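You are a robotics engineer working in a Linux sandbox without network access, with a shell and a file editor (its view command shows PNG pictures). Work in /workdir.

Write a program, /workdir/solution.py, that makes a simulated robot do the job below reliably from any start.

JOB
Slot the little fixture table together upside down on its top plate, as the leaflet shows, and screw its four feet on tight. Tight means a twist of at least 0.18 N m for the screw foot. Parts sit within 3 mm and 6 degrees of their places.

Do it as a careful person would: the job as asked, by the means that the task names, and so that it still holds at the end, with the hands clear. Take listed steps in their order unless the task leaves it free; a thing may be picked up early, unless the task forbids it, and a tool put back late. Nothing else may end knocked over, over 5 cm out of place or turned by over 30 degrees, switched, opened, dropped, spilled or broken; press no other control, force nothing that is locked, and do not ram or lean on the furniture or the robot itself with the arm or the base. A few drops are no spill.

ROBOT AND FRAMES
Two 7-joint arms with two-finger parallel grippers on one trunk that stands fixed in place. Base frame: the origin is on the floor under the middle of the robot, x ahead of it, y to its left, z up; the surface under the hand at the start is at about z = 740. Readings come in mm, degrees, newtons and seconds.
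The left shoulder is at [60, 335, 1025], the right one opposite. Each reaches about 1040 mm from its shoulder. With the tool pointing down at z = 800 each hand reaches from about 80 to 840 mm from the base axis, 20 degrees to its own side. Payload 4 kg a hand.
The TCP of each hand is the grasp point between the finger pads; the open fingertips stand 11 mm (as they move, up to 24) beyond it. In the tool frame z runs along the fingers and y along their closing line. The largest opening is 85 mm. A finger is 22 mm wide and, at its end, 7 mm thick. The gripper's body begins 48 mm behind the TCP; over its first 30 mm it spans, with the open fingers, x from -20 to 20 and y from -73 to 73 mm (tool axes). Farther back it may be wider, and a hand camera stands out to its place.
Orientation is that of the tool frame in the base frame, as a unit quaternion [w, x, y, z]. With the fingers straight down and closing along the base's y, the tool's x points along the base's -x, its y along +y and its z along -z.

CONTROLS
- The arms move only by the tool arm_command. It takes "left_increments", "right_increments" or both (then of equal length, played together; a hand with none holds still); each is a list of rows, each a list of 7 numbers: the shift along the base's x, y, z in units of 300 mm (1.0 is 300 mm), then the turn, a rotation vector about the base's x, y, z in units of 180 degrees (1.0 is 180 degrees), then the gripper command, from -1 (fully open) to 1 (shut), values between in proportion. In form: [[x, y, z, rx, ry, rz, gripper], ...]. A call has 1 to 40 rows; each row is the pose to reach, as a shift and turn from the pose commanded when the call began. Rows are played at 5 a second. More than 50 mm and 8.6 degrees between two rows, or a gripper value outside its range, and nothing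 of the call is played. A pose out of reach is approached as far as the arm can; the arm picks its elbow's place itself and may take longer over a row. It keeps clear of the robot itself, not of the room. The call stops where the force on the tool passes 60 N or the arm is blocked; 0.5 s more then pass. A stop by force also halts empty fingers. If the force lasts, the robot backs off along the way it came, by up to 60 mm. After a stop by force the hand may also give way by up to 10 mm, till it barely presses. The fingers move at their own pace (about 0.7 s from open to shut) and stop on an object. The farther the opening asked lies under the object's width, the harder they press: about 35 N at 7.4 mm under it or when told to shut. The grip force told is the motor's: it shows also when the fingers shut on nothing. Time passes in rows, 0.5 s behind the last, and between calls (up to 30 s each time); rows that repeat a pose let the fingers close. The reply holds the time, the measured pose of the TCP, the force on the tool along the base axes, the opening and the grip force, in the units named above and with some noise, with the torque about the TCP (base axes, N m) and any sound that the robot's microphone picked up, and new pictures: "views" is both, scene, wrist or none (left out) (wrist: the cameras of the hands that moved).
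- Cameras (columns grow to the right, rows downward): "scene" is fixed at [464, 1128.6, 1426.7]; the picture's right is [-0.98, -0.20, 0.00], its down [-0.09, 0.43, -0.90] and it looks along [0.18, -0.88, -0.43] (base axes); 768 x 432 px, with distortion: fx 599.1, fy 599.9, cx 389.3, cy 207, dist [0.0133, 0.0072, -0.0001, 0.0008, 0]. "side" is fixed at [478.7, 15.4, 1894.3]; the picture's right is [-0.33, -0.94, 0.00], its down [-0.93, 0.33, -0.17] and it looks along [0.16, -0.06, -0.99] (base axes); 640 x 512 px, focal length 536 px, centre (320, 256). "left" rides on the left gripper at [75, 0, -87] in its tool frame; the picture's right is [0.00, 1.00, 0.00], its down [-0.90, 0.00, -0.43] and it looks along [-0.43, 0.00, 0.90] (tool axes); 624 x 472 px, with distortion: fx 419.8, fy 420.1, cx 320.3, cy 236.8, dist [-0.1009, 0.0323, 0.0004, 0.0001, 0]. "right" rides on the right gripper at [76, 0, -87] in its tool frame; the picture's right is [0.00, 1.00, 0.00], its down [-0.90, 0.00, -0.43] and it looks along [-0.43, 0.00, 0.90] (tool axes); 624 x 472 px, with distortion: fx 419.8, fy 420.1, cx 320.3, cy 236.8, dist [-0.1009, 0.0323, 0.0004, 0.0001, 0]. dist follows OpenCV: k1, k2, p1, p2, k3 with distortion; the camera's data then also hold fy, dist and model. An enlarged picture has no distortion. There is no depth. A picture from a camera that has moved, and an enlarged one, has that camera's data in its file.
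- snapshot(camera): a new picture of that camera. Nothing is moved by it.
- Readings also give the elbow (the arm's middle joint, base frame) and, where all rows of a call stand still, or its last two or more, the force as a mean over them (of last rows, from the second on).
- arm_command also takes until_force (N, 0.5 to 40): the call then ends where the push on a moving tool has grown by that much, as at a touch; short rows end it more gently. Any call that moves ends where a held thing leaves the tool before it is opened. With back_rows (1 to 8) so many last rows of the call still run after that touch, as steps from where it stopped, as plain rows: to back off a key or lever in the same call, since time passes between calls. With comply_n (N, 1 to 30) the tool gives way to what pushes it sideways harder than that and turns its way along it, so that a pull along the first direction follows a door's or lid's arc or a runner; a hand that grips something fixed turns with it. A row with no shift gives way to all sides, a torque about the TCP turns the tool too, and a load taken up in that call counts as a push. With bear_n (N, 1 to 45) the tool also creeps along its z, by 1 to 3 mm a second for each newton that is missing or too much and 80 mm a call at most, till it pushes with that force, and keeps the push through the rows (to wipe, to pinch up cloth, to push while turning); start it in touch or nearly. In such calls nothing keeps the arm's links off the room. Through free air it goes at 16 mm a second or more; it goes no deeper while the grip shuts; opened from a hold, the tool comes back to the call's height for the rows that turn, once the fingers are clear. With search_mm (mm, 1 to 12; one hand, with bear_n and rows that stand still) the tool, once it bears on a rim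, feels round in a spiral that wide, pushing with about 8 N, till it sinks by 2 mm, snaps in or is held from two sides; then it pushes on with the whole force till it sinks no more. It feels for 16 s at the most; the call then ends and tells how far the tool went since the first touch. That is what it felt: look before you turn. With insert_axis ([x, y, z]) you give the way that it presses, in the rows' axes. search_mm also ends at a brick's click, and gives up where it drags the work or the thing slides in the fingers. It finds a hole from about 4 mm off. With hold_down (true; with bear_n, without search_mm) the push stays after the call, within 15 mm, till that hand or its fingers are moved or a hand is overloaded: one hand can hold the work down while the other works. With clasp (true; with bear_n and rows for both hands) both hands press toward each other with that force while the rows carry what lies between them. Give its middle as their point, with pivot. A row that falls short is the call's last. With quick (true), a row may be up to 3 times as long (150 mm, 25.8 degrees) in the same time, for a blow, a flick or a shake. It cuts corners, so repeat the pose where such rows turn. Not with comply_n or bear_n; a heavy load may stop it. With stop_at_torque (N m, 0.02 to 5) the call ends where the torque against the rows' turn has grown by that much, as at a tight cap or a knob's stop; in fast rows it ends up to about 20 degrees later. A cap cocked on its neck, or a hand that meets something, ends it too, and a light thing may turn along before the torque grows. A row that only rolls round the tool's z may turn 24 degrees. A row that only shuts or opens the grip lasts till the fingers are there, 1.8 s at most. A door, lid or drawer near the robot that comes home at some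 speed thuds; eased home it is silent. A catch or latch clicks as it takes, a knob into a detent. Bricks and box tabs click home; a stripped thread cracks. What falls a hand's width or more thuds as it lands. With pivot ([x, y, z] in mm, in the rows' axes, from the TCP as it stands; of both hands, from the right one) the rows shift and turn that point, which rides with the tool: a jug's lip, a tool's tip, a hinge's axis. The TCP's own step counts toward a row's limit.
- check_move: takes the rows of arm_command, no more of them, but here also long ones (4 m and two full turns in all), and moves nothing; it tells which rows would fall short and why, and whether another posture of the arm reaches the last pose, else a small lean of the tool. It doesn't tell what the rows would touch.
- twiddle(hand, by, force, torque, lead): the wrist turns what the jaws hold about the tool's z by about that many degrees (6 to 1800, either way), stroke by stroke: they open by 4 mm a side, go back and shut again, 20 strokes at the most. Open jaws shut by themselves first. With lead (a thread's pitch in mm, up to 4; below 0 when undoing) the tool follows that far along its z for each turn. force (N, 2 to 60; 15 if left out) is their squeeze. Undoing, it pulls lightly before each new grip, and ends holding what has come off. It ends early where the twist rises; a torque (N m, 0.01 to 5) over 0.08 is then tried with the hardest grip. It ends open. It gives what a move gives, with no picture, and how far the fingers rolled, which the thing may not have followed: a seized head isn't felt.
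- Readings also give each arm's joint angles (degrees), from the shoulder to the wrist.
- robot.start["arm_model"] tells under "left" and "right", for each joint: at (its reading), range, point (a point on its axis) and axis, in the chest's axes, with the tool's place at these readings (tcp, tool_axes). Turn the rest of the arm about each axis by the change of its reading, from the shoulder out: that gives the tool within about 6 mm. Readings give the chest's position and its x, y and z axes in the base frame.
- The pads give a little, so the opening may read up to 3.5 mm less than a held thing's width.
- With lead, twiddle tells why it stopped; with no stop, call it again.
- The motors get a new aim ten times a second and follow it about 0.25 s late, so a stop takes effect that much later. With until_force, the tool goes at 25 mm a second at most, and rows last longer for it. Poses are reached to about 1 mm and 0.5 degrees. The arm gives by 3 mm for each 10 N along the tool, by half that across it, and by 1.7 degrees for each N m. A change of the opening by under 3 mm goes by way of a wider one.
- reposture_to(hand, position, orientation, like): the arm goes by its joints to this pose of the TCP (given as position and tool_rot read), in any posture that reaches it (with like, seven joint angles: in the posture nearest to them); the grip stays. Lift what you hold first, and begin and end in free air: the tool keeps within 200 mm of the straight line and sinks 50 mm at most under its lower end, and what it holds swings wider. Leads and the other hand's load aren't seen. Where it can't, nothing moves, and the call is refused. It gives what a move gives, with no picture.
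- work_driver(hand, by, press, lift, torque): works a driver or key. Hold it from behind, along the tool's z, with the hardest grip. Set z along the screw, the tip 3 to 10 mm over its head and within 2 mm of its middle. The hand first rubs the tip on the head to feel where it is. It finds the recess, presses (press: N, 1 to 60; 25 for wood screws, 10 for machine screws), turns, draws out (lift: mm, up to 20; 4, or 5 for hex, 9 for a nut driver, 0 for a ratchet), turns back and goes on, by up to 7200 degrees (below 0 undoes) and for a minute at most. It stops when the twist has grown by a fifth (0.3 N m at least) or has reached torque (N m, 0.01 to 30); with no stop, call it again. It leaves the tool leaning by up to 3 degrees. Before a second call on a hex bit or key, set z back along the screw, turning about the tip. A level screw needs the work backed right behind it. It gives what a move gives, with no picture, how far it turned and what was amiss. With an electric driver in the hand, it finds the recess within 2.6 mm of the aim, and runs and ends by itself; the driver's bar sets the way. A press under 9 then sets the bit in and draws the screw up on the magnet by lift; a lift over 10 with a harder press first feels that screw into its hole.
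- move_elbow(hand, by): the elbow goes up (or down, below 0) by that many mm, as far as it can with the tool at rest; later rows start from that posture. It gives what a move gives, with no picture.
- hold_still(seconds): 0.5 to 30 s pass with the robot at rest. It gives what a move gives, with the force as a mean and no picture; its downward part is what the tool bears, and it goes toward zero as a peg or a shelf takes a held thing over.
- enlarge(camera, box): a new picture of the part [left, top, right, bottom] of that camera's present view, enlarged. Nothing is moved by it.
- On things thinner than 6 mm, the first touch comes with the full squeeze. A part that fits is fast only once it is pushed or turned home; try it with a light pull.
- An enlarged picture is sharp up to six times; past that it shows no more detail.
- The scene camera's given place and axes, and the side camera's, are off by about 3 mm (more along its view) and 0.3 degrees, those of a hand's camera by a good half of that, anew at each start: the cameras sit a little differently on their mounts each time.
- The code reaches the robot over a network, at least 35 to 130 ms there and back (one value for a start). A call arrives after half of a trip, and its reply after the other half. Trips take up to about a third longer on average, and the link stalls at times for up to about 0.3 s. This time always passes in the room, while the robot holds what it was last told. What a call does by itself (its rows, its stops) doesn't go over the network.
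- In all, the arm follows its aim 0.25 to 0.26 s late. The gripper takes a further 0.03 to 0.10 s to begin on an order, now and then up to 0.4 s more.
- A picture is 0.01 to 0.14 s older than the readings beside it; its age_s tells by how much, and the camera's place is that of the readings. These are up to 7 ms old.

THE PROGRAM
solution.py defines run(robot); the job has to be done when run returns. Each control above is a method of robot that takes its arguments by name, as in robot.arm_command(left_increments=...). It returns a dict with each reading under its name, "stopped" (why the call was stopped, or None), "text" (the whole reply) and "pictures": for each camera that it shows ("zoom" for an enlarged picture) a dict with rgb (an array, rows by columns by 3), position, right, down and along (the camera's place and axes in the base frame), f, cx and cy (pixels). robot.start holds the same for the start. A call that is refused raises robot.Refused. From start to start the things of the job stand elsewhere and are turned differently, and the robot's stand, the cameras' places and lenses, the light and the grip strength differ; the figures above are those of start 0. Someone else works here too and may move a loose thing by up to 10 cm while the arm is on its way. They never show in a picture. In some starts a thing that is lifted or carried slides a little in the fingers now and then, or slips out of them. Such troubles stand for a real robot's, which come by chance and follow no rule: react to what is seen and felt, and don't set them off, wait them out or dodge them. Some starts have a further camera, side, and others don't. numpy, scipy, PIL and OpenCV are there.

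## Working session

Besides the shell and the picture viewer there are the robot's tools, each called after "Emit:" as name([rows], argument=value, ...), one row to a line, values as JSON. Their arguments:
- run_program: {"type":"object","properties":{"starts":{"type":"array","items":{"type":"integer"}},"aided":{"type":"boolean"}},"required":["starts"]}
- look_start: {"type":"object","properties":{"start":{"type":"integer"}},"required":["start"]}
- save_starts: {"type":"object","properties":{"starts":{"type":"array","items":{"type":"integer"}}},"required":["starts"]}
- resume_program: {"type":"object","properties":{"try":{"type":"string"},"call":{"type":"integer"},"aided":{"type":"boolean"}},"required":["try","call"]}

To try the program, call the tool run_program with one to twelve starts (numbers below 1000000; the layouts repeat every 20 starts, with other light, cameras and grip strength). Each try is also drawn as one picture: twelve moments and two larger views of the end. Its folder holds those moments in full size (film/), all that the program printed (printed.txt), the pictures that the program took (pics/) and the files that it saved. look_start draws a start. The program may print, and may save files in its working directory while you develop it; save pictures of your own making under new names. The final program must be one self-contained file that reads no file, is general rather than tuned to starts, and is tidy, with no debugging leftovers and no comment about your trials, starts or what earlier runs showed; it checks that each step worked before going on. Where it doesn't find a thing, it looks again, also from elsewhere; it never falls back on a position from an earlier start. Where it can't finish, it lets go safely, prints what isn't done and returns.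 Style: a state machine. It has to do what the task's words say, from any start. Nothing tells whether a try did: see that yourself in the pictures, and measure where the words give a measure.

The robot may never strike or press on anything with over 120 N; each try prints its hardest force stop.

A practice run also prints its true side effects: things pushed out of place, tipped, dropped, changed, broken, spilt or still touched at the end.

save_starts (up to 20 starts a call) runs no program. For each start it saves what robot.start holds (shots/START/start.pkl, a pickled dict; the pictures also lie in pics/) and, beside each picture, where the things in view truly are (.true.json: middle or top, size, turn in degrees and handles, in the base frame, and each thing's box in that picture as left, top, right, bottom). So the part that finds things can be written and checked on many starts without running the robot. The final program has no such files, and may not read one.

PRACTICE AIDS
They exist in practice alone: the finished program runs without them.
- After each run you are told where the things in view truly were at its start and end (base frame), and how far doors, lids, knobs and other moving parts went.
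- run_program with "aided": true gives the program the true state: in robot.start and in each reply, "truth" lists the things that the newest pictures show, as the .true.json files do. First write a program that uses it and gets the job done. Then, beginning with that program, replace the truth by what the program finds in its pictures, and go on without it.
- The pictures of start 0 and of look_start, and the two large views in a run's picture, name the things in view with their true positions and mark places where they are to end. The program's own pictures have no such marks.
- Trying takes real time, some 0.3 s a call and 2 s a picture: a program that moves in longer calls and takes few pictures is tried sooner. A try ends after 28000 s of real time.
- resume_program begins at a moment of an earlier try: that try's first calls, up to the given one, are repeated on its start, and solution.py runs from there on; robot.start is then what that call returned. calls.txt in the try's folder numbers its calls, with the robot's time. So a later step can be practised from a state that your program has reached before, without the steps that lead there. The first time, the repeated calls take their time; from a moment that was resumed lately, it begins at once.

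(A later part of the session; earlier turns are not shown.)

```bash
cd /workdir; cat src/20_vision.py src/30_arm.py
```

```text
# ---------------------------------------------------------------- pictures

FLAT = np.diag([10.0, 10.0, 0.01, 0.001, 0.001, 10.0])
FREE = np.diag([10.0, 10.0, 10.0, 10.0, 10.0, 10.0])
WOOD_RGB = np.array([170, 135, 98], np.float32)
TONE_UNIT = 1e-4
DIRECTIONS = 8


class Picture:
    """An undistorted picture from a hand's camera, with the hands that may be in it."""

    def __init__(self, data, arm):
        self.rgb = data["rgb"]
        self.size = np.array(self.rgb.shape[1::-1])
        self.focal = data["f"]
        self.centre = np.array([data["cx"], data["cy"]]) - 0.5
        self.arm = arm
        self.tool = arm.pose
        self.hands = [Thing(Shape("hand", [], finger_blocks(arm.width) + HAND_BODY[:1]), arm.pose), arm.other.hand]
        smooth = cv2.GaussianBlur(self.rgb.astype(np.float32), (0, 0), 0.7)
        self.tones = (np.log(smooth + 20.0) / TONE_UNIT).astype(np.uint16)

    @property
    def pose(self):
        return self.tool @ self.arm.mount

    @property
    def eye(self):
        return self.pose[:3, 3]

    @cached_property
    def colours(self):
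        """The name of each pixel's colour, with the bench's wood as the white balance."""
        rgb = cv2.GaussianBlur(self.rgb.astype(np.float32), (0, 0), 1.0) * WOOD_RGB / self.arm.wood
        red, green, blue = np.moveaxis(np.log(rgb + 8.0), -1, 0)
        colours = np.select(
            [red - green > 0.5, (red - green < -0.14) & (blue - green < -0.07), red - blue > 0.36,
             rgb[..., 1] < 62, rgb[..., 1] > 150],
            [RED, GREEN, WOOD, BLACK, WHITE], GREY).astype(np.uint8)
        for hand in self.hands:
            for box in hand.shape.blocks:
                corners = carry(hand.pose, Shape("block", [], [box]).corners())
                if ((corners - self.eye) @ self.pose[:3, 2]).min() > 10:
                    cv2.fillConvexPoly(colours, cv2.convexHull(self.project(corners).astype(np.int32)), HIDDEN)
        colours[[0, -1]] = colours[:, [0, -1]] = HIDDEN
        return colours

    def project(self, points):
        local = (points - self.eye) @ self.pose[:3, :3]
        return local[..., :2] / np.maximum(local[..., 2:], 1.0) * self.focal + self.centre

    def shows(self, points, things=()):
        """Whether each point lies in the picture, with no hand and none of the things before it."""
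        pixels = self.project(points)
        shown = np.all((pixels > 3) & (pixels < self.size - 4), axis=1)
        for thing in (*self.hands, *things):
            if shown.any():
                shown[shown] = ~thing.hides(self.eye, points[shown])
        return shown

    def colour_at(self, points):
        pixels = np.clip(self.project(points) + 0.5, 0, self.size - 1).astype(np.int32)
        return self.colours[pixels[..., 1], pixels[..., 0]]

    def edges_shown(self, thing, others):
        """The thing's edge samples that the picture should show, in the thing's own frame."""
        eye = carry(inverse(thing.pose), self.eye)
        edges = thing.shape.edges[thing.shape.facing(eye)]
        edges = edges[np.abs(np.sum(unit(edges[:, 0] - eye) * edges[:, 1], axis=1)) < 0.96]
        return edges[self.shows(carry(thing.pose, edges[:, 0]), [thing, *others])]

    def contrast_across(self, edges, pose, reach):
        """Contrast along a short line across each edge sample.

        Gives the offsets along the lines, how far a step of the pose takes each sample along its
        line, and the contrasts.
        """
        points, along = carry(pose, edges[:, 0]), edges[:, 1] @ pose[:3, :3].T
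        across = unit(np.cross(along, points - self.eye))
        pixel = max(np.median(length(points - self.eye)) / self.focal, reach / 16, 0.25)
        steps = int(np.ceil(max(reach / pixel, 1.5) * 2)) + 2
        offsets = np.arange(-steps, steps + 1) * pixel / 2
        lines = points[:, None] + offsets[:, None] * across[:, None]
        tones = sum(cv2.remap(self.tones, self.project(lines + k * along[:, None]).astype(np.float32), None,
                              cv2.INTER_LINEAR, borderMode=cv2.BORDER_REPLICATE) * (TONE_UNIT / 3)
                    for k in (-0.8, 0, 0.8))
        levers = np.c_[across, np.radians(np.cross(points - pose[:3, 3], across))]
        return offsets[2:-2], levers, length(tones[:, 4:] - tones[:, :-4])

    def nearest_edges(self, thing, others, reach):
        """For the thing's edge samples: (levers, offsets of the picture's edges, their strengths)."""
        edges = self.edges_shown(thing, others)
        if not len(edges):
            return np.zeros((0, 6)), np.zeros(0), np.zeros(0)
        offsets, levers, contrast = self.contrast_across(edges, thing.pose, reach)
        before, here, after = contrast[:, :-2], contrast[:, 1:-1], contrast[:, 2:]
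        strength = np.where((here >= before) & (here > after), here ** 2 / (here ** 2 + 0.1 ** 2), 0)
        best = np.argmax(strength * np.exp(-(offsets[1:-1] / offsets[-1]) ** 2), axis=1)
        before, here, after, strength = (values[np.arange(len(best)), best]
                                         for values in (before, here, after, strength))
        fine = np.clip((after - before) / np.maximum(4 * here - 2 * before - 2 * after, 1e-6), -0.5, 0.5)
        return levers, offsets[best + 1] + fine * (offsets[1] - offsets[0]), strength

    def edge_maps(self, distance):
        """How near each pixel lies to an edge of each direction, shrunk to a millimetre a pixel."""
        scale = min(1.0, distance / self.focal)
        tones = cv2.resize(self.tones * np.float32(TONE_UNIT), None, fx=scale, fy=scale,
                           interpolation=cv2.INTER_AREA)
        along_x, along_y = (cv2.Sobel(tones, cv2.CV_32F, *order) / 8 for order in ((1, 0), (0, 1)))
        doubled = np.sum((along_x + 1j * along_y) ** 2, axis=-1)
        doubled /= np.abs(doubled) + 0.045 ** 2
        maps = [np.maximum((-doubled * np.exp(-2j * np.pi * k / DIRECTIONS)).real, 0).astype(np.float32) ** 2
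                for k in range(DIRECTIONS)]
        return scale, np.stack([cv2.GaussianBlur(cv2.dilate(layer, np.ones((3, 3))), (0, 0), 1.2)
                                for layer in maps], axis=-1)


def colour_share(pictures, points, colours, axis=()):
    """In what share of their views the points show one of the colours; 0 where there is no view."""
    right = seen = 0
    for picture in pictures:
        found = picture.colour_at(points)
        right = right + np.isin(found, colours).sum(axis=axis)
        seen = seen + (found != HIDDEN).sum(axis=axis)
    return right / np.maximum(seen, 1)


def settle(rows, gaps, weights, amounts, reach):
    """Small amounts for which rows @ amounts meets the gaps, with no heed to those far out."""
    for scale in (1.0, 0.6, 0.4, 0.3, 0.3):
        trusted = rows.T * weights / (1 + ((gaps - rows @ amounts) / (scale * reach)) ** 2) ** 2
        amounts = np.linalg.solve(trusted @ rows + np.eye(len(amounts)), trusted @ gaps)
    return amounts


def fit(shape, pose, pictures, others=(), freedom=FREE, reaches=(3.0, 2.0, 1.2, 0.8)):
    """Draw the shape's edges onto those in the pictures.

    Each row of freedom is a step (shift, turn) that the pose may well be off by.  Gives the pose,
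    and the share of the edges that are found where that pose has them.
    """
    start, amounts, support = pose, np.zeros(len(freedom)), 0.0
    for reach in reaches:
        found = [picture.nearest_edges(Thing(shape, pose), others, reach) for picture in pictures]
        levers, offsets, weights = map(np.concatenate, zip(*found))
        if len(offsets) < 10:
            return pose, 0.0
        slack = np.repeat([0.6 + 0.6 * length(pose[:3, 3] - picture.eye) / picture.focal for picture in pictures],
                          [len(each[1]) for each in found])
        rows = levers @ freedom.T
        gaps = offsets + rows @ amounts
        amounts = settle(rows, gaps, weights, amounts, reach)
        pose = nudged(start, amounts @ freedom)
        support = np.mean(weights * (np.abs(gaps - rows @ amounts) < slack))
    return pose, support


def slide_onto(shape, pose, pictures, others, steps):
    """The pose after that one of the small steps which puts most contrast under the edges."""
    scores = np.zeros(len(steps))
    for picture in pictures:
        edges = picture.edges_shown(Thing(shape, pose), others)
        if len(edges):
            swing = np.radians(length(steps[:, 3:]).max()) * length(edges[:, 0]).max()
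            offsets, levers, contrast = picture.contrast_across(edges, pose, length(steps[:, :3]).max() + swing)
            index = (steps @ levers.T - offsets[0]) / (offsets[1] - offsets[0]) + 0.5
            index = np.clip(index, 0, len(offsets) - 1).astype(np.int32)
            scores += (contrast / (contrast + 0.2))[np.arange(len(edges)), index].sum(axis=1)
    return nudged(pose, steps[np.argmax(scores - 1e-3 * length(steps))])


def in_axes(pose, spans):
    """Six steps of these sizes along and about the pose's own axes."""
    return np.diag(spans) @ np.kron(np.eye(2), pose[:3, :3].T)


def grid_of_steps(spans, counts):
    """All sums of the steps in spans, each taken from minus to plus itself."""
    return np.array(list(itertools.product(*(np.linspace(-1, 1, count) for count in counts)))) @ spans


def flat_steps(span, turn_span):
    return grid_of_steps(np.diag([span, span, 0, 0, 0, turn_span])[[0, 1, 5]], (15, 15, 9))


def likeness(shape, poses, pictures, samples):
    """For each of many poses, how well so many of the shape's edge samples meet the pictures' edges."""
    chosen = np.random.default_rng(0).permutation(len(shape.edges))[:samples]
    edges = shape.edges[chosen]
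    ends = np.r_[edges[:, 0], edges[:, 0] + edges[:, 1]]
    ends = np.c_[ends, np.ones(len(ends))].astype(np.float32).T
    sums = np.zeros((len(poses), 2))

    def meet(batch):
        local = (inverse(picture.pose) @ batch)[:, :3].astype(np.float32)
        x, y, depth = np.moveaxis(local @ ends, 1, 0)
        pixels = (x + 1j * y) * (picture.focal / np.maximum(depth, 1)) + complex(*picture.centre + 0.5)
        at, ahead = np.split(pixels, 2, axis=1)
        layer = np.rint(np.angle(ahead - at) * (DIRECTIONS / np.pi)).astype(np.int32) % DIRECTIONS
        column, row = np.clip(at.real, 0, picture.size[0] - 1), np.clip(at.imag, 0, picture.size[1] - 1)
        shown = (shape.facing(-np.einsum("nij,ni->nj", local[..., :3], local[..., 3]), chosen)
                 & (picture.colours[row.astype(np.int32), column.astype(np.int32)] != HIDDEN))
        met = maps[np.minimum(row * scale, len(maps) - 1).astype(np.int32),
                   np.minimum(column * scale, maps.shape[1] - 1).astype(np.int32), layer]
        return np.c_[(met * shown).sum(axis=1), shown.sum(axis=1)]

    for picture in pictures:
        in_view = picture.colour_at(poses[:, :3, 3]) != HIDDEN
        if in_view.any():
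            scale, maps = picture.edge_maps(np.median(length(poses[in_view, :3, 3] - picture.eye)))
            sums[in_view] += in_batches(meet, poses[in_view])
    return sums[:, 0] / (sums[:, 1] + 0.2 * len(chosen))


def best_poses(shape, poses, pictures, count):
    """So many of the poses, unlike each other, at which the shape best matches the pictures."""
    share = in_batches(lambda batch: colour_share(pictures, carry(batch, shape.spine), shape.colours, -1), poses)
    poses, share = poses[share > 0.6], share[share > 0.6]
    for samples, keep in ((36, 8000), (240, 2000)):
        order = np.argsort(-likeness(shape, poses, pictures, samples) * share)[:keep]
        poses, share = poses[order], share[order]
    best = []
    while len(poses) and len(best) < count:
        best.append(poses[0].astype(float))
        poses = poses[(length(poses[:, :3, 3] - poses[0, :3, 3]) > 12)
                      | (angle_between(poses[:, :3, 2], poses[0, :3, 2]) > 50)]
    return best



# ---------------------------------------------------------------- the arms

UPPER_ARM, FOREARM, WRIST_TO_TCP = 420.8, 314.4, 309.5
LONGEST_STRETCH = 727.0
ROW_UNITS = np.array([300.0, 300.0, 300.0, 180.0, 180.0, 180.0])
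CAMERA_SQUINT = turn(Y, 19)


class Setback(Exception):
    """A step went otherwise than meant; the job looks round and takes it up again."""


class Rig:
    """The robot with its newest readings."""

    def __init__(self, robot):
        self.robot = robot
        self.readings = robot.start
        self.arms = (Arm(self, "left"), Arm(self, "right"))

    def call(self, control, **arguments):
        """Run a control that gives readings; tells why it was stopped, or None."""
        try:
            self.readings = getattr(self.robot, control)(**arguments)
        except self.robot.Refused as refusal:
            raise Setback(f"{control} was refused: {refusal}") from None
        return self.readings["stopped"]

    def play(self, routes, **options):
        """Play each arm's poses as rows; tells why the arms stopped, or None."""
        for first in range(0, max(map(len, routes.values())), 40):
            parts = {arm: poses[first:first + 40] for arm, poses in routes.items()}
            stopped = self.call("arm_command", **options,
                                **{f"{arm.name}_increments": arm.rows(part) for arm, part in parts.items()})
            for arm, part in parts.items():
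                arm.follow_aim(part[-1], stopped)
            for arm in self.arms:
                arm.check_load()
            if stopped and not options:
                raise Setback(f"a free move was stopped: {stopped}")
            if stopped:
                return stopped
        return None


class Arm:
    """One arm: its readings, its load, its reach, its moves and its camera."""

    def __init__(self, rig, name):
        self.rig = rig
        self.name = name
        self.side = 1 if name == "left" else -1
        self.shoulder = np.add(rig.readings["chest position"], rig.readings["arm_model"][name]["point"][1])
        self.rest = shift(400, 500 * self.side, 1000) @ turn(Z, 180) @ DOWN
        self.opening = WIDEST
        self.aim = self.pose
        self.held = self.grasp = None
        lens = rig.robot.snapshot(camera=name)["pictures"][name]
        camera = shift(*lens["position"])
        camera[:3, :3] = Rotation.from_matrix(np.c_[lens["right"], lens["down"], lens["along"]]).as_matrix()
        self.lens = lens
        self.mount = inverse(self.pose) @ camera
        self.wood = WOOD_RGB

    def reading(self, what):
        return np.array(self.rig.readings[f"{self.name}_{what}"], float)

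    @property
    def other(self):
        return self.rig.arms[self.side > 0]

    @property
    def pose(self):
        pose = shift(*self.reading("position"))
        pose[:3, :3] = Rotation.from_quat(np.roll(self.reading("tool_rot"), -1)).as_matrix()
        return pose

    @property
    def width(self):
        return float(self.reading("grip_width"))

    @property
    def roll(self):
        """The last joint's angle, counted so that it grows as the tool turns about its z."""
        return self.side * self.reading("joint angles")[6]

    @property
    def hand(self):
        return Thing(hand_shape(self.width), self.pose)

    @property
    def load(self):
        """The held part in the base frame; held has it in the tool's frame."""
        return self.held and Thing(self.held.shape, self.pose @ self.held.pose)

    def check_load(self):
        if self.held and self.width < self.grasp.width / 2:
            name, self.held = self.held.shape.name, None
            raise Setback(f"the {name} slipped out of the {self.name} hand")

    def skin(self):
        """Points round the hand and its load, in the tool's frame."""
        if self.held:
            return np.r_[hand_skin(self.grasp.width), carry(self.held.pose, self.held.shape.skin())]
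        return hand_skin(round(self.opening))

    def posture(self, poses):
        """About how the arm stands at these poses: shoulder to wrist, the wrist's bend and its roll."""
        span = poses[..., :3, 3] - WRIST_TO_TCP * poses[..., :3, 2] - self.shoulder
        stretch = np.clip(length(span), 200, UPPER_ARM + FOREARM - 1)[..., None]
        ahead = (UPPER_ARM ** 2 - FOREARM ** 2 + stretch ** 2) / (2 * stretch)
        out = unit(np.cross(Z, span))
        elbow_way = 0.92 * np.cross(unit(span), out) + 0.39 * self.side * out
        forearm = (stretch - ahead) * unit(span) - np.sqrt(UPPER_ARM ** 2 - ahead ** 2) * elbow_way
        x, y, z = np.moveaxis(np.einsum("...i,...ij->...j", forearm, poses[..., :3, :3]), -1, 0)
        return length(span), np.degrees(np.arctan2(np.hypot(x, y), z)), -np.degrees(np.arctan2(y, x))

    def strain(self, poses):
        """How awkward each pose is for the arm; infinite where it is out of reach."""
        stretch, bend, roll = self.posture(poses)
        excesses = ((stretch - 705) / 20, (440 - stretch) / 60, (48 - bend) / 8, (bend - 100) / 8,
                    abs(roll) / 200, (abs(roll) - 95) / 20)
        reached = (stretch > 320) & (stretch < LONGEST_STRETCH) & (bend > 24) & (bend < 110) & (abs(roll) < 140)
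        return np.where(reached, np.maximum(excesses, 0).sum(axis=0), np.inf)

    def within_reach(self, pose):
        """The pose, leaned about the TCP by as much as the arm needs to get there."""
        axis = unit(np.cross(pose[:3, 2], pose[:3, 3] - self.shoulder))
        for lean in range(60):
            leaned = nudged(pose, np.r_[0, 0, 0, lean * axis])
            stretch, bend, _ = self.posture(leaned)
            if stretch < LONGEST_STRETCH + 4 and bend < 114:
                break
        return leaned

    def route(self, stations, pace=45.0):
        """Rows' poses from the aim through the stations, rolling the way round that the wrist allows."""
        start, roll, poses = self.aim, self.roll, []
        for end in stations:
            swing = unit(np.cross(start[:3, 2], end[:3, 2])) * angle_between(start[:3, 2], end[:3, 2])
            twist = heading(inverse(turn(swing) @ start) @ end)
            if abs(twist) > 20:
                wanted = self.posture(end)[2] - roll
                twist = wanted + wrapped(twist - wanted)
            step = np.r_[end[:3, 3] - start[:3, 3], swing]
            count = int(max(length(step[:3]) / pace, np.hypot(length(swing), twist) / min(7.5, pace))) + 1
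            poses += [nudged(start, step * k / count) @ turn(Z, twist * k / count) for k in range(1, count + 1)]
            start, roll = end, self.posture(end)[2]
        return poses

    def rows(self, poses):
        grip = float(np.clip(1 - 2 * self.opening / WIDEST, -1, 1))
        return [[*(step_between(self.aim, pose) / ROW_UNITS).tolist(), grip] for pose in poses]

    def follow_aim(self, end, stopped):
        """Keep track of the commanded pose, from which the next rows count."""
        text = self.rig.readings["text"]
        if stopped and "row's line" in text:
            step, got = step_between(self.aim, end), step_between(self.aim, self.pose)
            self.aim = nudged(self.aim, step * (got @ step) / max(step @ step, 1e-9))
        elif stopped or "out of reach" in text:
            self.aim = self.pose
        else:
            self.aim = end

    def play(self, poses, **options):
        return self.rig.play({self: list(poses)}, **options)

    def move(self, *stations, pace=45.0, **options):
        poses = self.route(stations, pace)
        return self.play(poses + poses[-1:], **options)

    def trim(self, share=1.0):
        """In free air, count what the hand hangs beside its aim as part of the aim."""
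        self.aim = nudged(self.aim, share * step_between(self.aim, self.pose))

    def grip(self, opening):
        self.opening = opening
        self.play([self.aim] * 2)

    def lift(self, height):
        self.move(self.within_reach(raised(self.aim, height)), pace=12)

    def let_go(self):
        """Open the hand and draw it back along its fingers."""
        self.held = None
        self.grip(self.grasp.opening)
        self.move(self.within_reach(self.aim @ BACKED_OFF), pace=15)
        self.trim()

    def sighting(self, target, distance, turns):
        """The tool's poses at which its camera looks at the target from the z of each turn."""
        poses = turns @ turn(Z, 180) @ DOWN @ CAMERA_SQUINT
        poses[..., :3, 3] = target + distance * turns[..., :3, 2] - poses[..., :3, :3] @ self.mount[:3, 3]
        return poses

    def picture(self, subject=None):
        """A picture from the hand's camera: all of its view, or enlarged round the subject's points."""
        size = np.array(self.lens["rgb"].shape[1::-1])
        middle, half = size / 2, size / 2
        if subject is not None:
            local = carry(inverse(self.pose @ self.mount), subject)
            pixels = local[:, :2] / np.maximum(local[:, 2:], 1) * self.lens["f"] + [self.lens["cx"], self.lens["cy"]]
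            pixels = np.clip(pixels, 0, size)
            half = half * np.clip(np.max(np.ptp(pixels, axis=0) / size), 0.18, 1.0)
            middle = np.clip((pixels.min(axis=0) + pixels.max(axis=0)) / 2, half, size - half)
        box = np.rint(np.r_[middle - half, middle + half]).astype(int).tolist()
        return Picture(self.rig.robot.enlarge(camera=self.name, box=box)["pictures"]["zoom"], self)
```

```bash
cd /workdir; cat src/40_bench.py src/50_plan.py
```

```text
# ---------------------------------------------------------------- what lies on the bench

CELL = 4.0
MAP_X, MAP_Y = np.arange(380, 1120, CELL), np.arange(-780, 781, CELL)
MAP = np.stack(np.meshgrid(MAP_X, MAP_Y, [BENCH_HEIGHT], indexing="ij"), axis=-1)[:, :, 0]
SURE = 0.45


def cell_of(points):
    """The index of each point's cell in a flattened map."""
    rows, columns = np.moveaxis(np.rint((points[..., :2] - MAP[0, 0, :2]) / CELL).astype(np.int32), -1, 0)
    return np.clip(rows, 0, len(MAP_X) - 1) * len(MAP_Y) + np.clip(columns, 0, len(MAP_Y) - 1)


def cell_steps(offsets):
    """By how much each offset changes the index in a flattened map."""
    return np.trunc(offsets[:, :2] / CELL).astype(np.int32) @ [len(MAP_Y), 1]


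def relief(things):
    """A map of how high the things stand."""
    heights = np.full(MAP.shape[:2], BENCH_HEIGHT, np.float32)
    for thing in things:
        points = carry(thing.pose, thing.shape.skin(0.7 * CELL))
        np.maximum.at(heights.ravel(), cell_of(points), points[:, 2].astype(np.float32))
    return heights


def resting_poses(shape, cells, heights):
    """The poses at which the shape would come to rest with its middle over each of the cells."""
    probes = shape.skin(12.0)
    poses = []
    for turns in shape.ways_to_lie:
        lows = np.empty((len(turns), len(cells)), np.float32)
        for low, points in zip(lows, carry(turns, probes)):
            points = points[np.argsort(points[:, 2])]
            steps, lowest = np.unique(cell_steps(points), return_index=True)
            low[:] = (heights.take(steps[:, None] + cells, mode="clip") - points[lowest, 2:]).max(axis=0)
        resting = turns.astype(np.float32)[lows.argmin(axis=0)]
        resting[:, :3, 3] = np.c_[MAP.reshape(-1, 3)[cells, :2], lows.min(axis=0)]
        poses.append(resting[resting[:, 2, 3] < BENCH_HEIGHT + 125])
    return np.concatenate(poses)


def judge(shape, pose, pictures, others, freedom=FREE):
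    """Fit the shape; gives the pose and how well edges and colours bear it out."""
    pose, support = fit(shape, pose, pictures, others, freedom, (4.0, 3.0, 2.0, 1.2, 0.8))
    return pose, support * min(1.0, 0.2 + colour_share(pictures, carry(pose, shape.spine), shape.colours, -1))


def levelled(shape, pose, score, pictures, others):
    """The pose squarely on the ground under it, unless the pictures speak for its tilt."""
    up = pose[:3, np.argmax(abs(pose[2, :3]))]
    up = up * np.sign(up[2])
    level = nudged(pose, np.r_[0, 0, 0, unit(np.cross(up, Z)) * angle_between(up, Z)])
    ground = relief(others).ravel()[cell_of(pose[:3, 3])]
    level = raised(level, ground - carry(level, shape.skin())[:, 2].min())
    level, level_score = judge(shape, level, pictures, others, FLAT)
    return level if level_score > score - 0.05 else pose


def search(shape, pictures, others, area, wanted=1):
    """Up to so many things of this shape, lying anyhow in the area of the map."""
    heights = relief(others)
    cells = np.flatnonzero(area & (heights < BENCH_HEIGHT + 115))
    ground = np.c_[MAP.reshape(-1, 3)[cells, :2], heights.ravel()[cells]]
    shares = [colour_share(pictures, ground + lift * Z, shape.colours) for lift in range(3, 60, 7)]
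    poses = resting_poses(shape, cells[np.max(shares, axis=0) > 0.7], heights)
    judged = [judge(shape, pose, pictures, others) for pose in best_poses(shape, poses, pictures, 6 + 10 * wanted)]
    found = []
    for pose, score in sorted(judged, key=lambda each: -each[1]):
        if len(found) < wanted and score > SURE and clearance(shape.spine, pose, others + found)[0] > -1:
            found.append(Thing(shape, levelled(shape, pose, score, pictures, others)))
    return found


def find_board(shape, pictures, others):
    """The pose of a flat board on the bench, from the patch that it makes on the wood; or None."""
    top = MAP - shape.low[2] * Z
    own, wood = (colour_share(pictures, top, colours).astype(np.float32) for colours in (shape.colours, [WOOD]))
    own[relief(others) > BENCH_HEIGHT] = -1
    ticks = np.arange(-54, 55) * CELL
    around = np.stack(np.meshgrid(ticks, ticks, [0], indexing="ij"), axis=-1)[:, :, 0]
    guesses = []
    for yaw in range(-90, 90, 2):
        out = (np.abs(carry(turn(Z, -yaw), around)) - shape.high)[..., :2].max(axis=-1)
        inside, brim, outside = (np.float32(zone / zone.sum())
                                 for zone in (out < 0, abs(out + 6) < 6, abs(out - 8) < 6))
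        scores = cv2.filter2D(own, -1, inside) + cv2.filter2D(wood, -1, 2 * outside - brim - inside)
        guesses.append((scores.max(), shift(*top.reshape(-1, 3)[scores.argmax()]) @ turn(Z, yaw)))
    pose = slide_onto(shape, max(guesses, key=lambda guess: guess[0])[1], pictures, others, flat_steps(8, 3))
    pose, support = fit(shape, pose, pictures, others, FLAT)
    return pose if support > 0.2 else None


def find_leaflet(pictures, others):
    """The leaflet on its stand, or None."""
    white = colour_share(pictures, MAP + 8 * Z, [WHITE]) > 0.5
    spots = MAP[ndimage.binary_dilation(white, iterations=2) & ~ndimage.binary_erosion(white, iterations=2)]
    poses = np.array([turn(Z, yaw) @ LEAFLET_LEAN for yaw in np.arange(-45, 45, 1.5)])
    poses = np.repeat(poses[None], len(spots), axis=0)
    poses[..., :3, 3] += spots[:, None]
    judged = [judge(LEAFLET, pose, pictures, others, FLAT)
              for pose in best_poses(LEAFLET, poses.reshape(-1, 4, 4), pictures, 4)]
    pose, score = max(judged, key=lambda each: each[1], default=(None, 0.0))
    return Thing(LEAFLET, pose) if score > 0.25 else None


def calibrate(arms, plate, pictures, others):
    """Set the cameras' mounts so that all pictures agree on the plate; gives the plate's pose.

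    Unknown are the plate's pose, both mounts, and a small error in the tool's pose in each picture.
    """
    mounts = [arm.mount for arm in arms]
    spreads = np.array([[10, 10, 0.3, 0.01, 0.01, 10]] + [[4, 4, 4, 0.5, 0.5, 0.5]] * 2
                       + [[0.3, 0.3, 0.3, 0.1, 0.1, 0.1]] * len(pictures))
    amounts = np.zeros(spreads.size)
    rows, gaps, weights = [], [], []
    for number, picture in enumerate(pictures):
        seen = slide_onto(PLATE, plate, [picture], others, flat_steps(5, 0.6))
        seen, support = fit(PLATE, seen, [picture], others, FREE, (2.0, 1.5, 1.0, 1.0))
        levers, offsets, strengths = picture.nearest_edges(Thing(PLATE, seen), others, 1.0)
        row = np.zeros((len(levers), *spreads.shape))
        row[:, 0] = levers
        for unknown, pivot, axes in ((1 + arms.index(picture.arm), picture.eye, picture.tool[:3, :3]),
                                     (3 + number, picture.tool[:3, 3], np.eye(3))):
            swing = levers[:, 3:] + np.radians(np.cross(seen[:3, 3] - pivot, levers[:, :3]))
            row[:, unknown] = -np.c_[levers[:, :3] @ axes, swing @ axes]
        rows.append((row * spreads).reshape(len(levers), spreads.size))
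        gaps.append(offsets + levers @ step_between(plate, seen))
        weights.append(strengths * (support > 0.6))
    for reach in (8.0, 2.0):
        amounts = settle(*map(np.concatenate, (rows, gaps, weights)), amounts, reach)
    steps = amounts.reshape(spreads.shape) * spreads
    for arm, mount, step in zip(arms, mounts, steps[1:]):
        arm.mount = nudged(mount, step)
    return nudged(plate, steps[0])


def wood_colour(pictures):
    """The colour in which these pictures of one camera show the bench's wood."""
    rgb = np.concatenate([picture.rgb[::6, ::6].reshape(-1, 3) for picture in pictures]) + np.float32(1)
    red, green, blue = np.log(rgb).T
    warm = (red - blue > 0.22) & (abs(red - green - 0.2) < 0.25) & (green - blue > 0.15)
    return np.median(rgb[warm], axis=0) if warm.any() else WOOD_RGB


def find_rack(shape, pictures, others):
    """A rack, turned so that its combs lie where the pictures show steel; or None."""
    pose = find_board(shape, pictures, others)
    if pose is None:
        return None
    combs = skin_of(shape.blocks[1:3], 10.0)
    return Thing(shape, max(pose, pose @ turn(Z, 180),
                            key=lambda way: colour_share(pictures, carry(way, combs), STEEL, -1)))


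def span_of(things, front, back, aside):
    """The part of the map that the things span together, with these margins."""
    corners = np.concatenate([carry(thing.pose, thing.shape.corners()) for thing in things])[:, :2]
    low, high = corners.min(axis=0) - [front, aside], corners.max(axis=0) + [back, aside]
    return np.all((MAP[..., :2] > low) & (MAP[..., :2] < high), axis=-1)


def rise(part, goal):
    """By how much the part's highest end stands over its place at the goal."""
    return np.max((carry(part.pose, part.shape.spine) - carry(goal, part.shape.spine))[:, 2])


class Bench:
    """What is known to lie where."""

    def __init__(self):
        self.plate = None
        self.filled = frozenset()
        self.fixtures = []
        self.loose = []
        self.ground = None

    @property
    def table(self):
        return Thing(table_shape(self.filled), self.plate)

    def things(self, without=None):
        table = [] if self.plate is None else [self.table]
        return table + self.fixtures + [part for part in self.loose if part is not without]

    def open_seats(self, shape=None):
        return [number for number, seat in enumerate(SEATS)
                if number not in self.filled and shape in (None, seat.shape)]

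    def missing(self, shape):
        return len(self.open_seats(shape)) - sum(part.shape is shape for part in self.loose)

    def follow_table(self, pictures, others=(), guesses=()):
        """Find the table where it was, or else near one of the guesses; tells whether it is there."""
        shape, others = self.table.shape, [*self.loose, *others]
        fits = [] if self.plate is None else [fit(shape, self.plate, pictures, others, FLAT)]
        if not fits or fits[0][1] < 0.7:
            fits += [fit(shape, slide_onto(shape, guess, pictures, others, flat_steps(9, 4)), pictures, others, FLAT)
                     for guess in (self.plate, *guesses) if guess is not None]
        pose, support = max(fits, key=lambda each: each[1], default=(None, 0.0))
        if support > SURE:
            self.plate = pose
        return support > SURE

    def follow_part(self, part, pictures, span=12.0):
        """Find a loose part near where it should be; tells whether it is there."""
        shape, others = part.shape, self.things(part)
        spin = [1, 1, 1, 1, 1, shape is not FOOT]
        slid = slide_onto(shape, part.pose, pictures, others, flat_steps(span, 500 / max(shape.high[0], 50)) * spin)
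        pose, score = max((judge(shape, guess, pictures, others, FLAT * spin) for guess in (part.pose, slid)),
                          key=lambda each: each[1])
        if score > SURE:
            part.pose = pose
        return score > SURE

    def is_seated(self, number, pictures):
        """Whether the pictures show a part well down in this seat."""
        shape, goal = SEATS[number].shape, self.plate @ SEATS[number].pose
        others = [Thing(table_shape(self.filled - {number}), self.plate), *self.loose]
        pose = slide_onto(shape, goal, pictures, others, np.outer(np.arange(-2, 9, 0.5), np.eye(6)[2]))
        pose, support = fit(shape, pose, pictures, others, in_axes(goal, [0.3, 0.3, 5, 0.3, 5, 0.1]))
        return support > SURE and rise(Thing(shape, pose), goal) < 2.5

    def take_stock(self, pictures):
        """Find the racks, the leaflet and all parts that are not in their seats."""
        guesses, self.loose, self.fixtures = self.loose, [], []
        for shape in (CROSS_RACK, LONG_RACK):
            self.fixtures += filter(None, [find_rack(shape, pictures, self.things())])
        guesses += [Thing(shape, rack.pose @ pose) for rack in self.fixtures for shape, pose in RACKED[rack.shape]]
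        boards = self.things()
        leaflets = list(filter(None, [find_leaflet(pictures, boards)]))
        self.fixtures += leaflets
        for part in guesses:
            if (self.missing(part.shape) and self.follow_part(part, pictures, 5.0)
                    and clearance(part.shape.spine, part.pose, self.loose)[0] > 0):
                self.loose.append(part)
        area = span_of(boards, 70, 200, 220) & (relief(leaflets) == BENCH_HEIGHT)
        for shape in filter(self.missing, HANDLING):
            self.loose += search(shape, pictures, self.things(), area, self.missing(shape))
        covered = (colour_share(pictures, MAP, [WOOD]) > 0.5) | (relief(self.things()) > BENCH_HEIGHT)
        self.ground = span_of(boards, 20, 120, 130) & ndimage.binary_closing(covered, iterations=6)

    def free_rests(self, shape, obstacles):
        """For each way of setting the part down: the poses on even ground with room round them."""
        heights = np.where(self.ground, relief(obstacles), 0)
        low, high = ndimage.minimum_filter(heights, 7), ndimage.maximum_filter(heights, 7)
        cells = cell_of(MAP[::4, ::4][self.ground[::4, ::4]])
        for rest in HANDLING[shape].rests:
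            bottom, top = np.percentile(carry(rest, shape.skin())[:, 2], [0, 100])
            around = ndimage.maximum_filter(heights, 2 * int((28 + 0.4 * (top - bottom)) / CELL) + 1)
            poses = []
            for yaw in range(0, 360, 15):
                way = turn(Z, yaw) @ rest
                under = cells + np.unique(cell_steps(carry(way, shape.skin(12.0))))[:, None]
                floor = low.take(under, mode="clip").min(axis=0)
                free = ((abs(floor - BENCH_HEIGHT) < 15) & (high.take(under, mode="clip").max(axis=0) < floor + 1)
                        & (around.take(under, mode="clip").max(axis=0) < floor + 21))
                spots = np.c_[MAP.reshape(-1, 3)[cells[free], :2], floor[free] - bottom]
                poses += [shift(*spot) @ way for spot in spots]
            yield np.reshape(poses, (-1, 4, 4))


# ---------------------------------------------------------------- the way of a part to its seat

STEEPEST_LEAN = 62.0
REGRASP_COST = 8.0
MEETINGS = np.array([shift(x, y, 950) @ turn(vector) for x in (600, 690) for y in (-140, 0, 140)
                     for vector in Rotation.random(500, random_state=0).as_rotvec(degrees=True)])

# A part is taken by the arm with the grasp.  It then goes to the rest, or to the meeting where
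# the other arm takes it with the second grasp, or else to its seat.
Transfer = namedtuple("Transfer", "arm grasp rest meeting second", defaults=(None, None, None))


def cheapest(costs, count):
    """The indices of up to so many finite costs, from the lowest on."""
    order = np.argsort(costs, axis=None)[:min(count, np.isfinite(costs).sum())]
    return zip(*np.unravel_index(order, costs.shape))


def has_room(grasp, pose, obstacles):
    """Whether a hand can come, shut, open and go, where it holds a part at this pose."""
    tool = pose @ grasp.pose
    return clearance(hand_skin(grasp.opening, grasp.width), [tool, tool @ BACKED_OFF], obstacles, 1.0).min() > 0


def turns_of(shape, pose):
    return np.array([pose @ turn(Z, yaw) for yaw in range(0, 360, HANDLING[shape].period)])


@lru_cache(maxsize=None)
def grasps_of(shape):
    """The grasps at which the part itself keeps clear of the hand's body."""
    grasps = HANDLING[shape].grasps
    gaps = clearance(halo(HAND_BODY, 10.0), [grasp.pose for grasp in grasps], [Thing(shape, UPRIGHT)])
    return list(itertools.compress(grasps, gaps > 0))


class Planner:
    """Finds how the arms bring one part to a seat, if need be by way of the bench or the other hand.

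    A table of costs has a row for each arm and a column for each grasp.
    """

    def __init__(self, arms, bench, part, goals, keep_out, for_later):
        self.arms, self.bench, self.part, self.goals = arms, bench, part, goals
        self.keep_out, self.for_later = keep_out, for_later
        self.handling = HANDLING[part.shape]
        self.obstacles = bench.things(part)
        self.grasps = grasps_of(part.shape)
        self.poses, _, _, self.costs, self.square, _ = map(np.array, zip(*self.grasps))

    def holding(self, pose, obstacles, lift=25.0, lean=STEEPEST_LEAN, wanted=True):
        """The costs of holding the part at this pose and lifting it from there."""
        tools = pose @ self.poses
        costs = np.array([np.maximum(arm.strain(tools), arm.strain(raised(tools, lift))) for arm in self.arms])
        costs = np.where(wanted & (angle_between(tools[:, :3, 2], -Z) < lean), costs, np.inf)
        for column in np.flatnonzero(np.isfinite(costs).any(axis=0) & bool(obstacles)):
            if not has_room(self.grasps[column], pose, obstacles):
                costs[:, column] = np.inf
        return costs

    @cached_property
    def picking(self):
        return self.holding(self.part.pose, self.obstacles) + self.costs

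    @cached_property
    def seating(self):
        obstacles = [] if self.for_later else self.obstacles
        return np.min([self.holding(pose, obstacles, self.handling.entry + HOVER, self.handling.lean, self.square)
                       for goal in self.goals for pose in turns_of(self.part.shape, goal)], axis=0)

    @cached_property
    def rests(self):
        """Free poses on the bench, and for each the tables of costs of taking and of leaving it there."""
        poses, taking, leaving = [], [], []
        for free in self.bench.free_rests(self.part.shape, self.obstacles + self.keep_out):
            near = np.min([length(free[:, :2, 3] - arm.shoulder[:2]) for arm in self.arms], axis=0) < 760
            free = np.random.default_rng(0).permutation(free[near])[:250 if poses else 1000]
            costs = np.full((len(free), 2, len(self.grasps)), np.inf, np.float32)
            for column, grasp in enumerate(self.grasps if len(free) else []):
                tools = free @ grasp.pose
                floor = carry(free[0], self.part.shape.skin())[:, 2].min()
                if (angle_between(tools[0, :3, 2], -Z) < STEEPEST_LEAN
                        and carry(tools[0], hand_skin(grasp.opening))[:, 2].min() > floor - 7 * grasp.thin):
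                    costs[:, :, column] = np.transpose([arm.strain(raised(tools, HOVER)) for arm in self.arms])
            tall = np.ptp(carry(free, self.part.shape.corners())[..., 2], axis=1) > 32
            poses.append(free)
            taking.append(np.where(self.square, costs + self.costs.astype(np.float32), np.float32(np.inf)))
            leaving.append(np.where(self.square | ~tall[:, None, None], costs, np.float32(np.inf)))
        return [np.concatenate(each) for each in (poses, taking, leaving)]

    @cached_property
    def onward(self):
        """What it costs to get to the seat from each of the rests, and from each hold."""
        _, taking, leaving = self.rests
        from_hold = self.seating.astype(np.float32)
        for _ in range(3):
            from_rest = (taking + from_hold).min(axis=(1, 2)) + REGRASP_COST
            from_hold = np.minimum(from_hold, (leaving + from_rest[:, None, None]).min(axis=0, initial=np.inf))
        return from_rest, from_hold

    def outlook(self):
        """A rough cost of the part's whole way, by which to choose among parts."""
        return min((self.picking + self.seating).min(), self.picking.min() + 3 * REGRASP_COST)

    def direct(self, entry):
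        for row, column in cheapest(entry + self.seating, 0 if self.for_later else 1):
            return Transfer(self.arms[row], self.grasps[column])
        return None

    def by_the_bench(self, entry, dead_end=np.inf):
        """The best transfer to a rest; one with no way on from it costs dead_end."""
        poses, taking, leaving = self.rests
        from_rest, from_hold = self.onward
        detours = length(poses[:, :3, 3] - self.part.middle) + length(poses[:, :3, 3] - self.goals[0][:3, 3])
        arriving = leaving + entry.astype(np.float32)
        costs = arriving.min(axis=(1, 2)) + np.minimum(from_rest, dead_end) + detours / 400
        for number, in cheapest(costs, 300):
            (row, column), = cheapest(arriving[number], 1)
            ways_on = [self.grasps[later] for _, later in cheapest(taking[number] + from_hold, 3)]
            if has_room(self.grasps[column], poses[number], self.obstacles) and (
                    not ways_on or any(has_room(grasp, poses[number], self.obstacles) for grasp in ways_on)):
                return Transfer(self.arms[row], self.grasps[column], poses[number])
        return None

    def by_the_other_hand(self, entry):
        for row, column in cheapest(entry, 60):
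            giver, grasp = self.arms[row], self.grasps[column]
            hand = Thing(hand_shape(grasp.opening), grasp.pose)
            apart = angle_between(self.poses[:, :3, 2], grasp.pose[:3, 2])
            costs = np.where(self.square & (apart > 80), self.onward[1][1 - row] + self.costs - apart / 60, np.inf)
            for later, in cheapest(costs, 40):
                second = self.grasps[later]
                if not has_room(second, UPRIGHT, [hand]):
                    continue
                strains = sum(arm.strain(MEETINGS @ (hold.pose @ back)) for back in (UPRIGHT, BACKED_OFF)
                              for arm, hold in ((giver, grasp), (giver.other, second)))
                for number, in cheapest(strains, 20):
                    if all(has_room(hold, raised(MEETINGS[number], -40), self.obstacles) for hold in (grasp, second)):
                        if clearance(self.part.shape.skin(), MEETINGS[number], self.obstacles)[0] > 25:
                            return Transfer(giver, grasp, None, MEETINGS[number], second)
        return None

    def transfer(self, entry):
        """The first transfer on the part's way, from holds that cost so much to come by; or None."""
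        if np.isinf(entry).all():
            return None
        return (self.direct(entry) or self.by_the_bench(entry) or self.by_the_other_hand(entry)
                or self.by_the_bench(entry, 10 * REGRASP_COST))

    def hold_of(self, arm):
        """The table of costs for the part as this arm holds it."""
        return np.where([[each is arm and grasp is arm.grasp for grasp in self.grasps] for each in self.arms],
                        0.0, np.inf)
```

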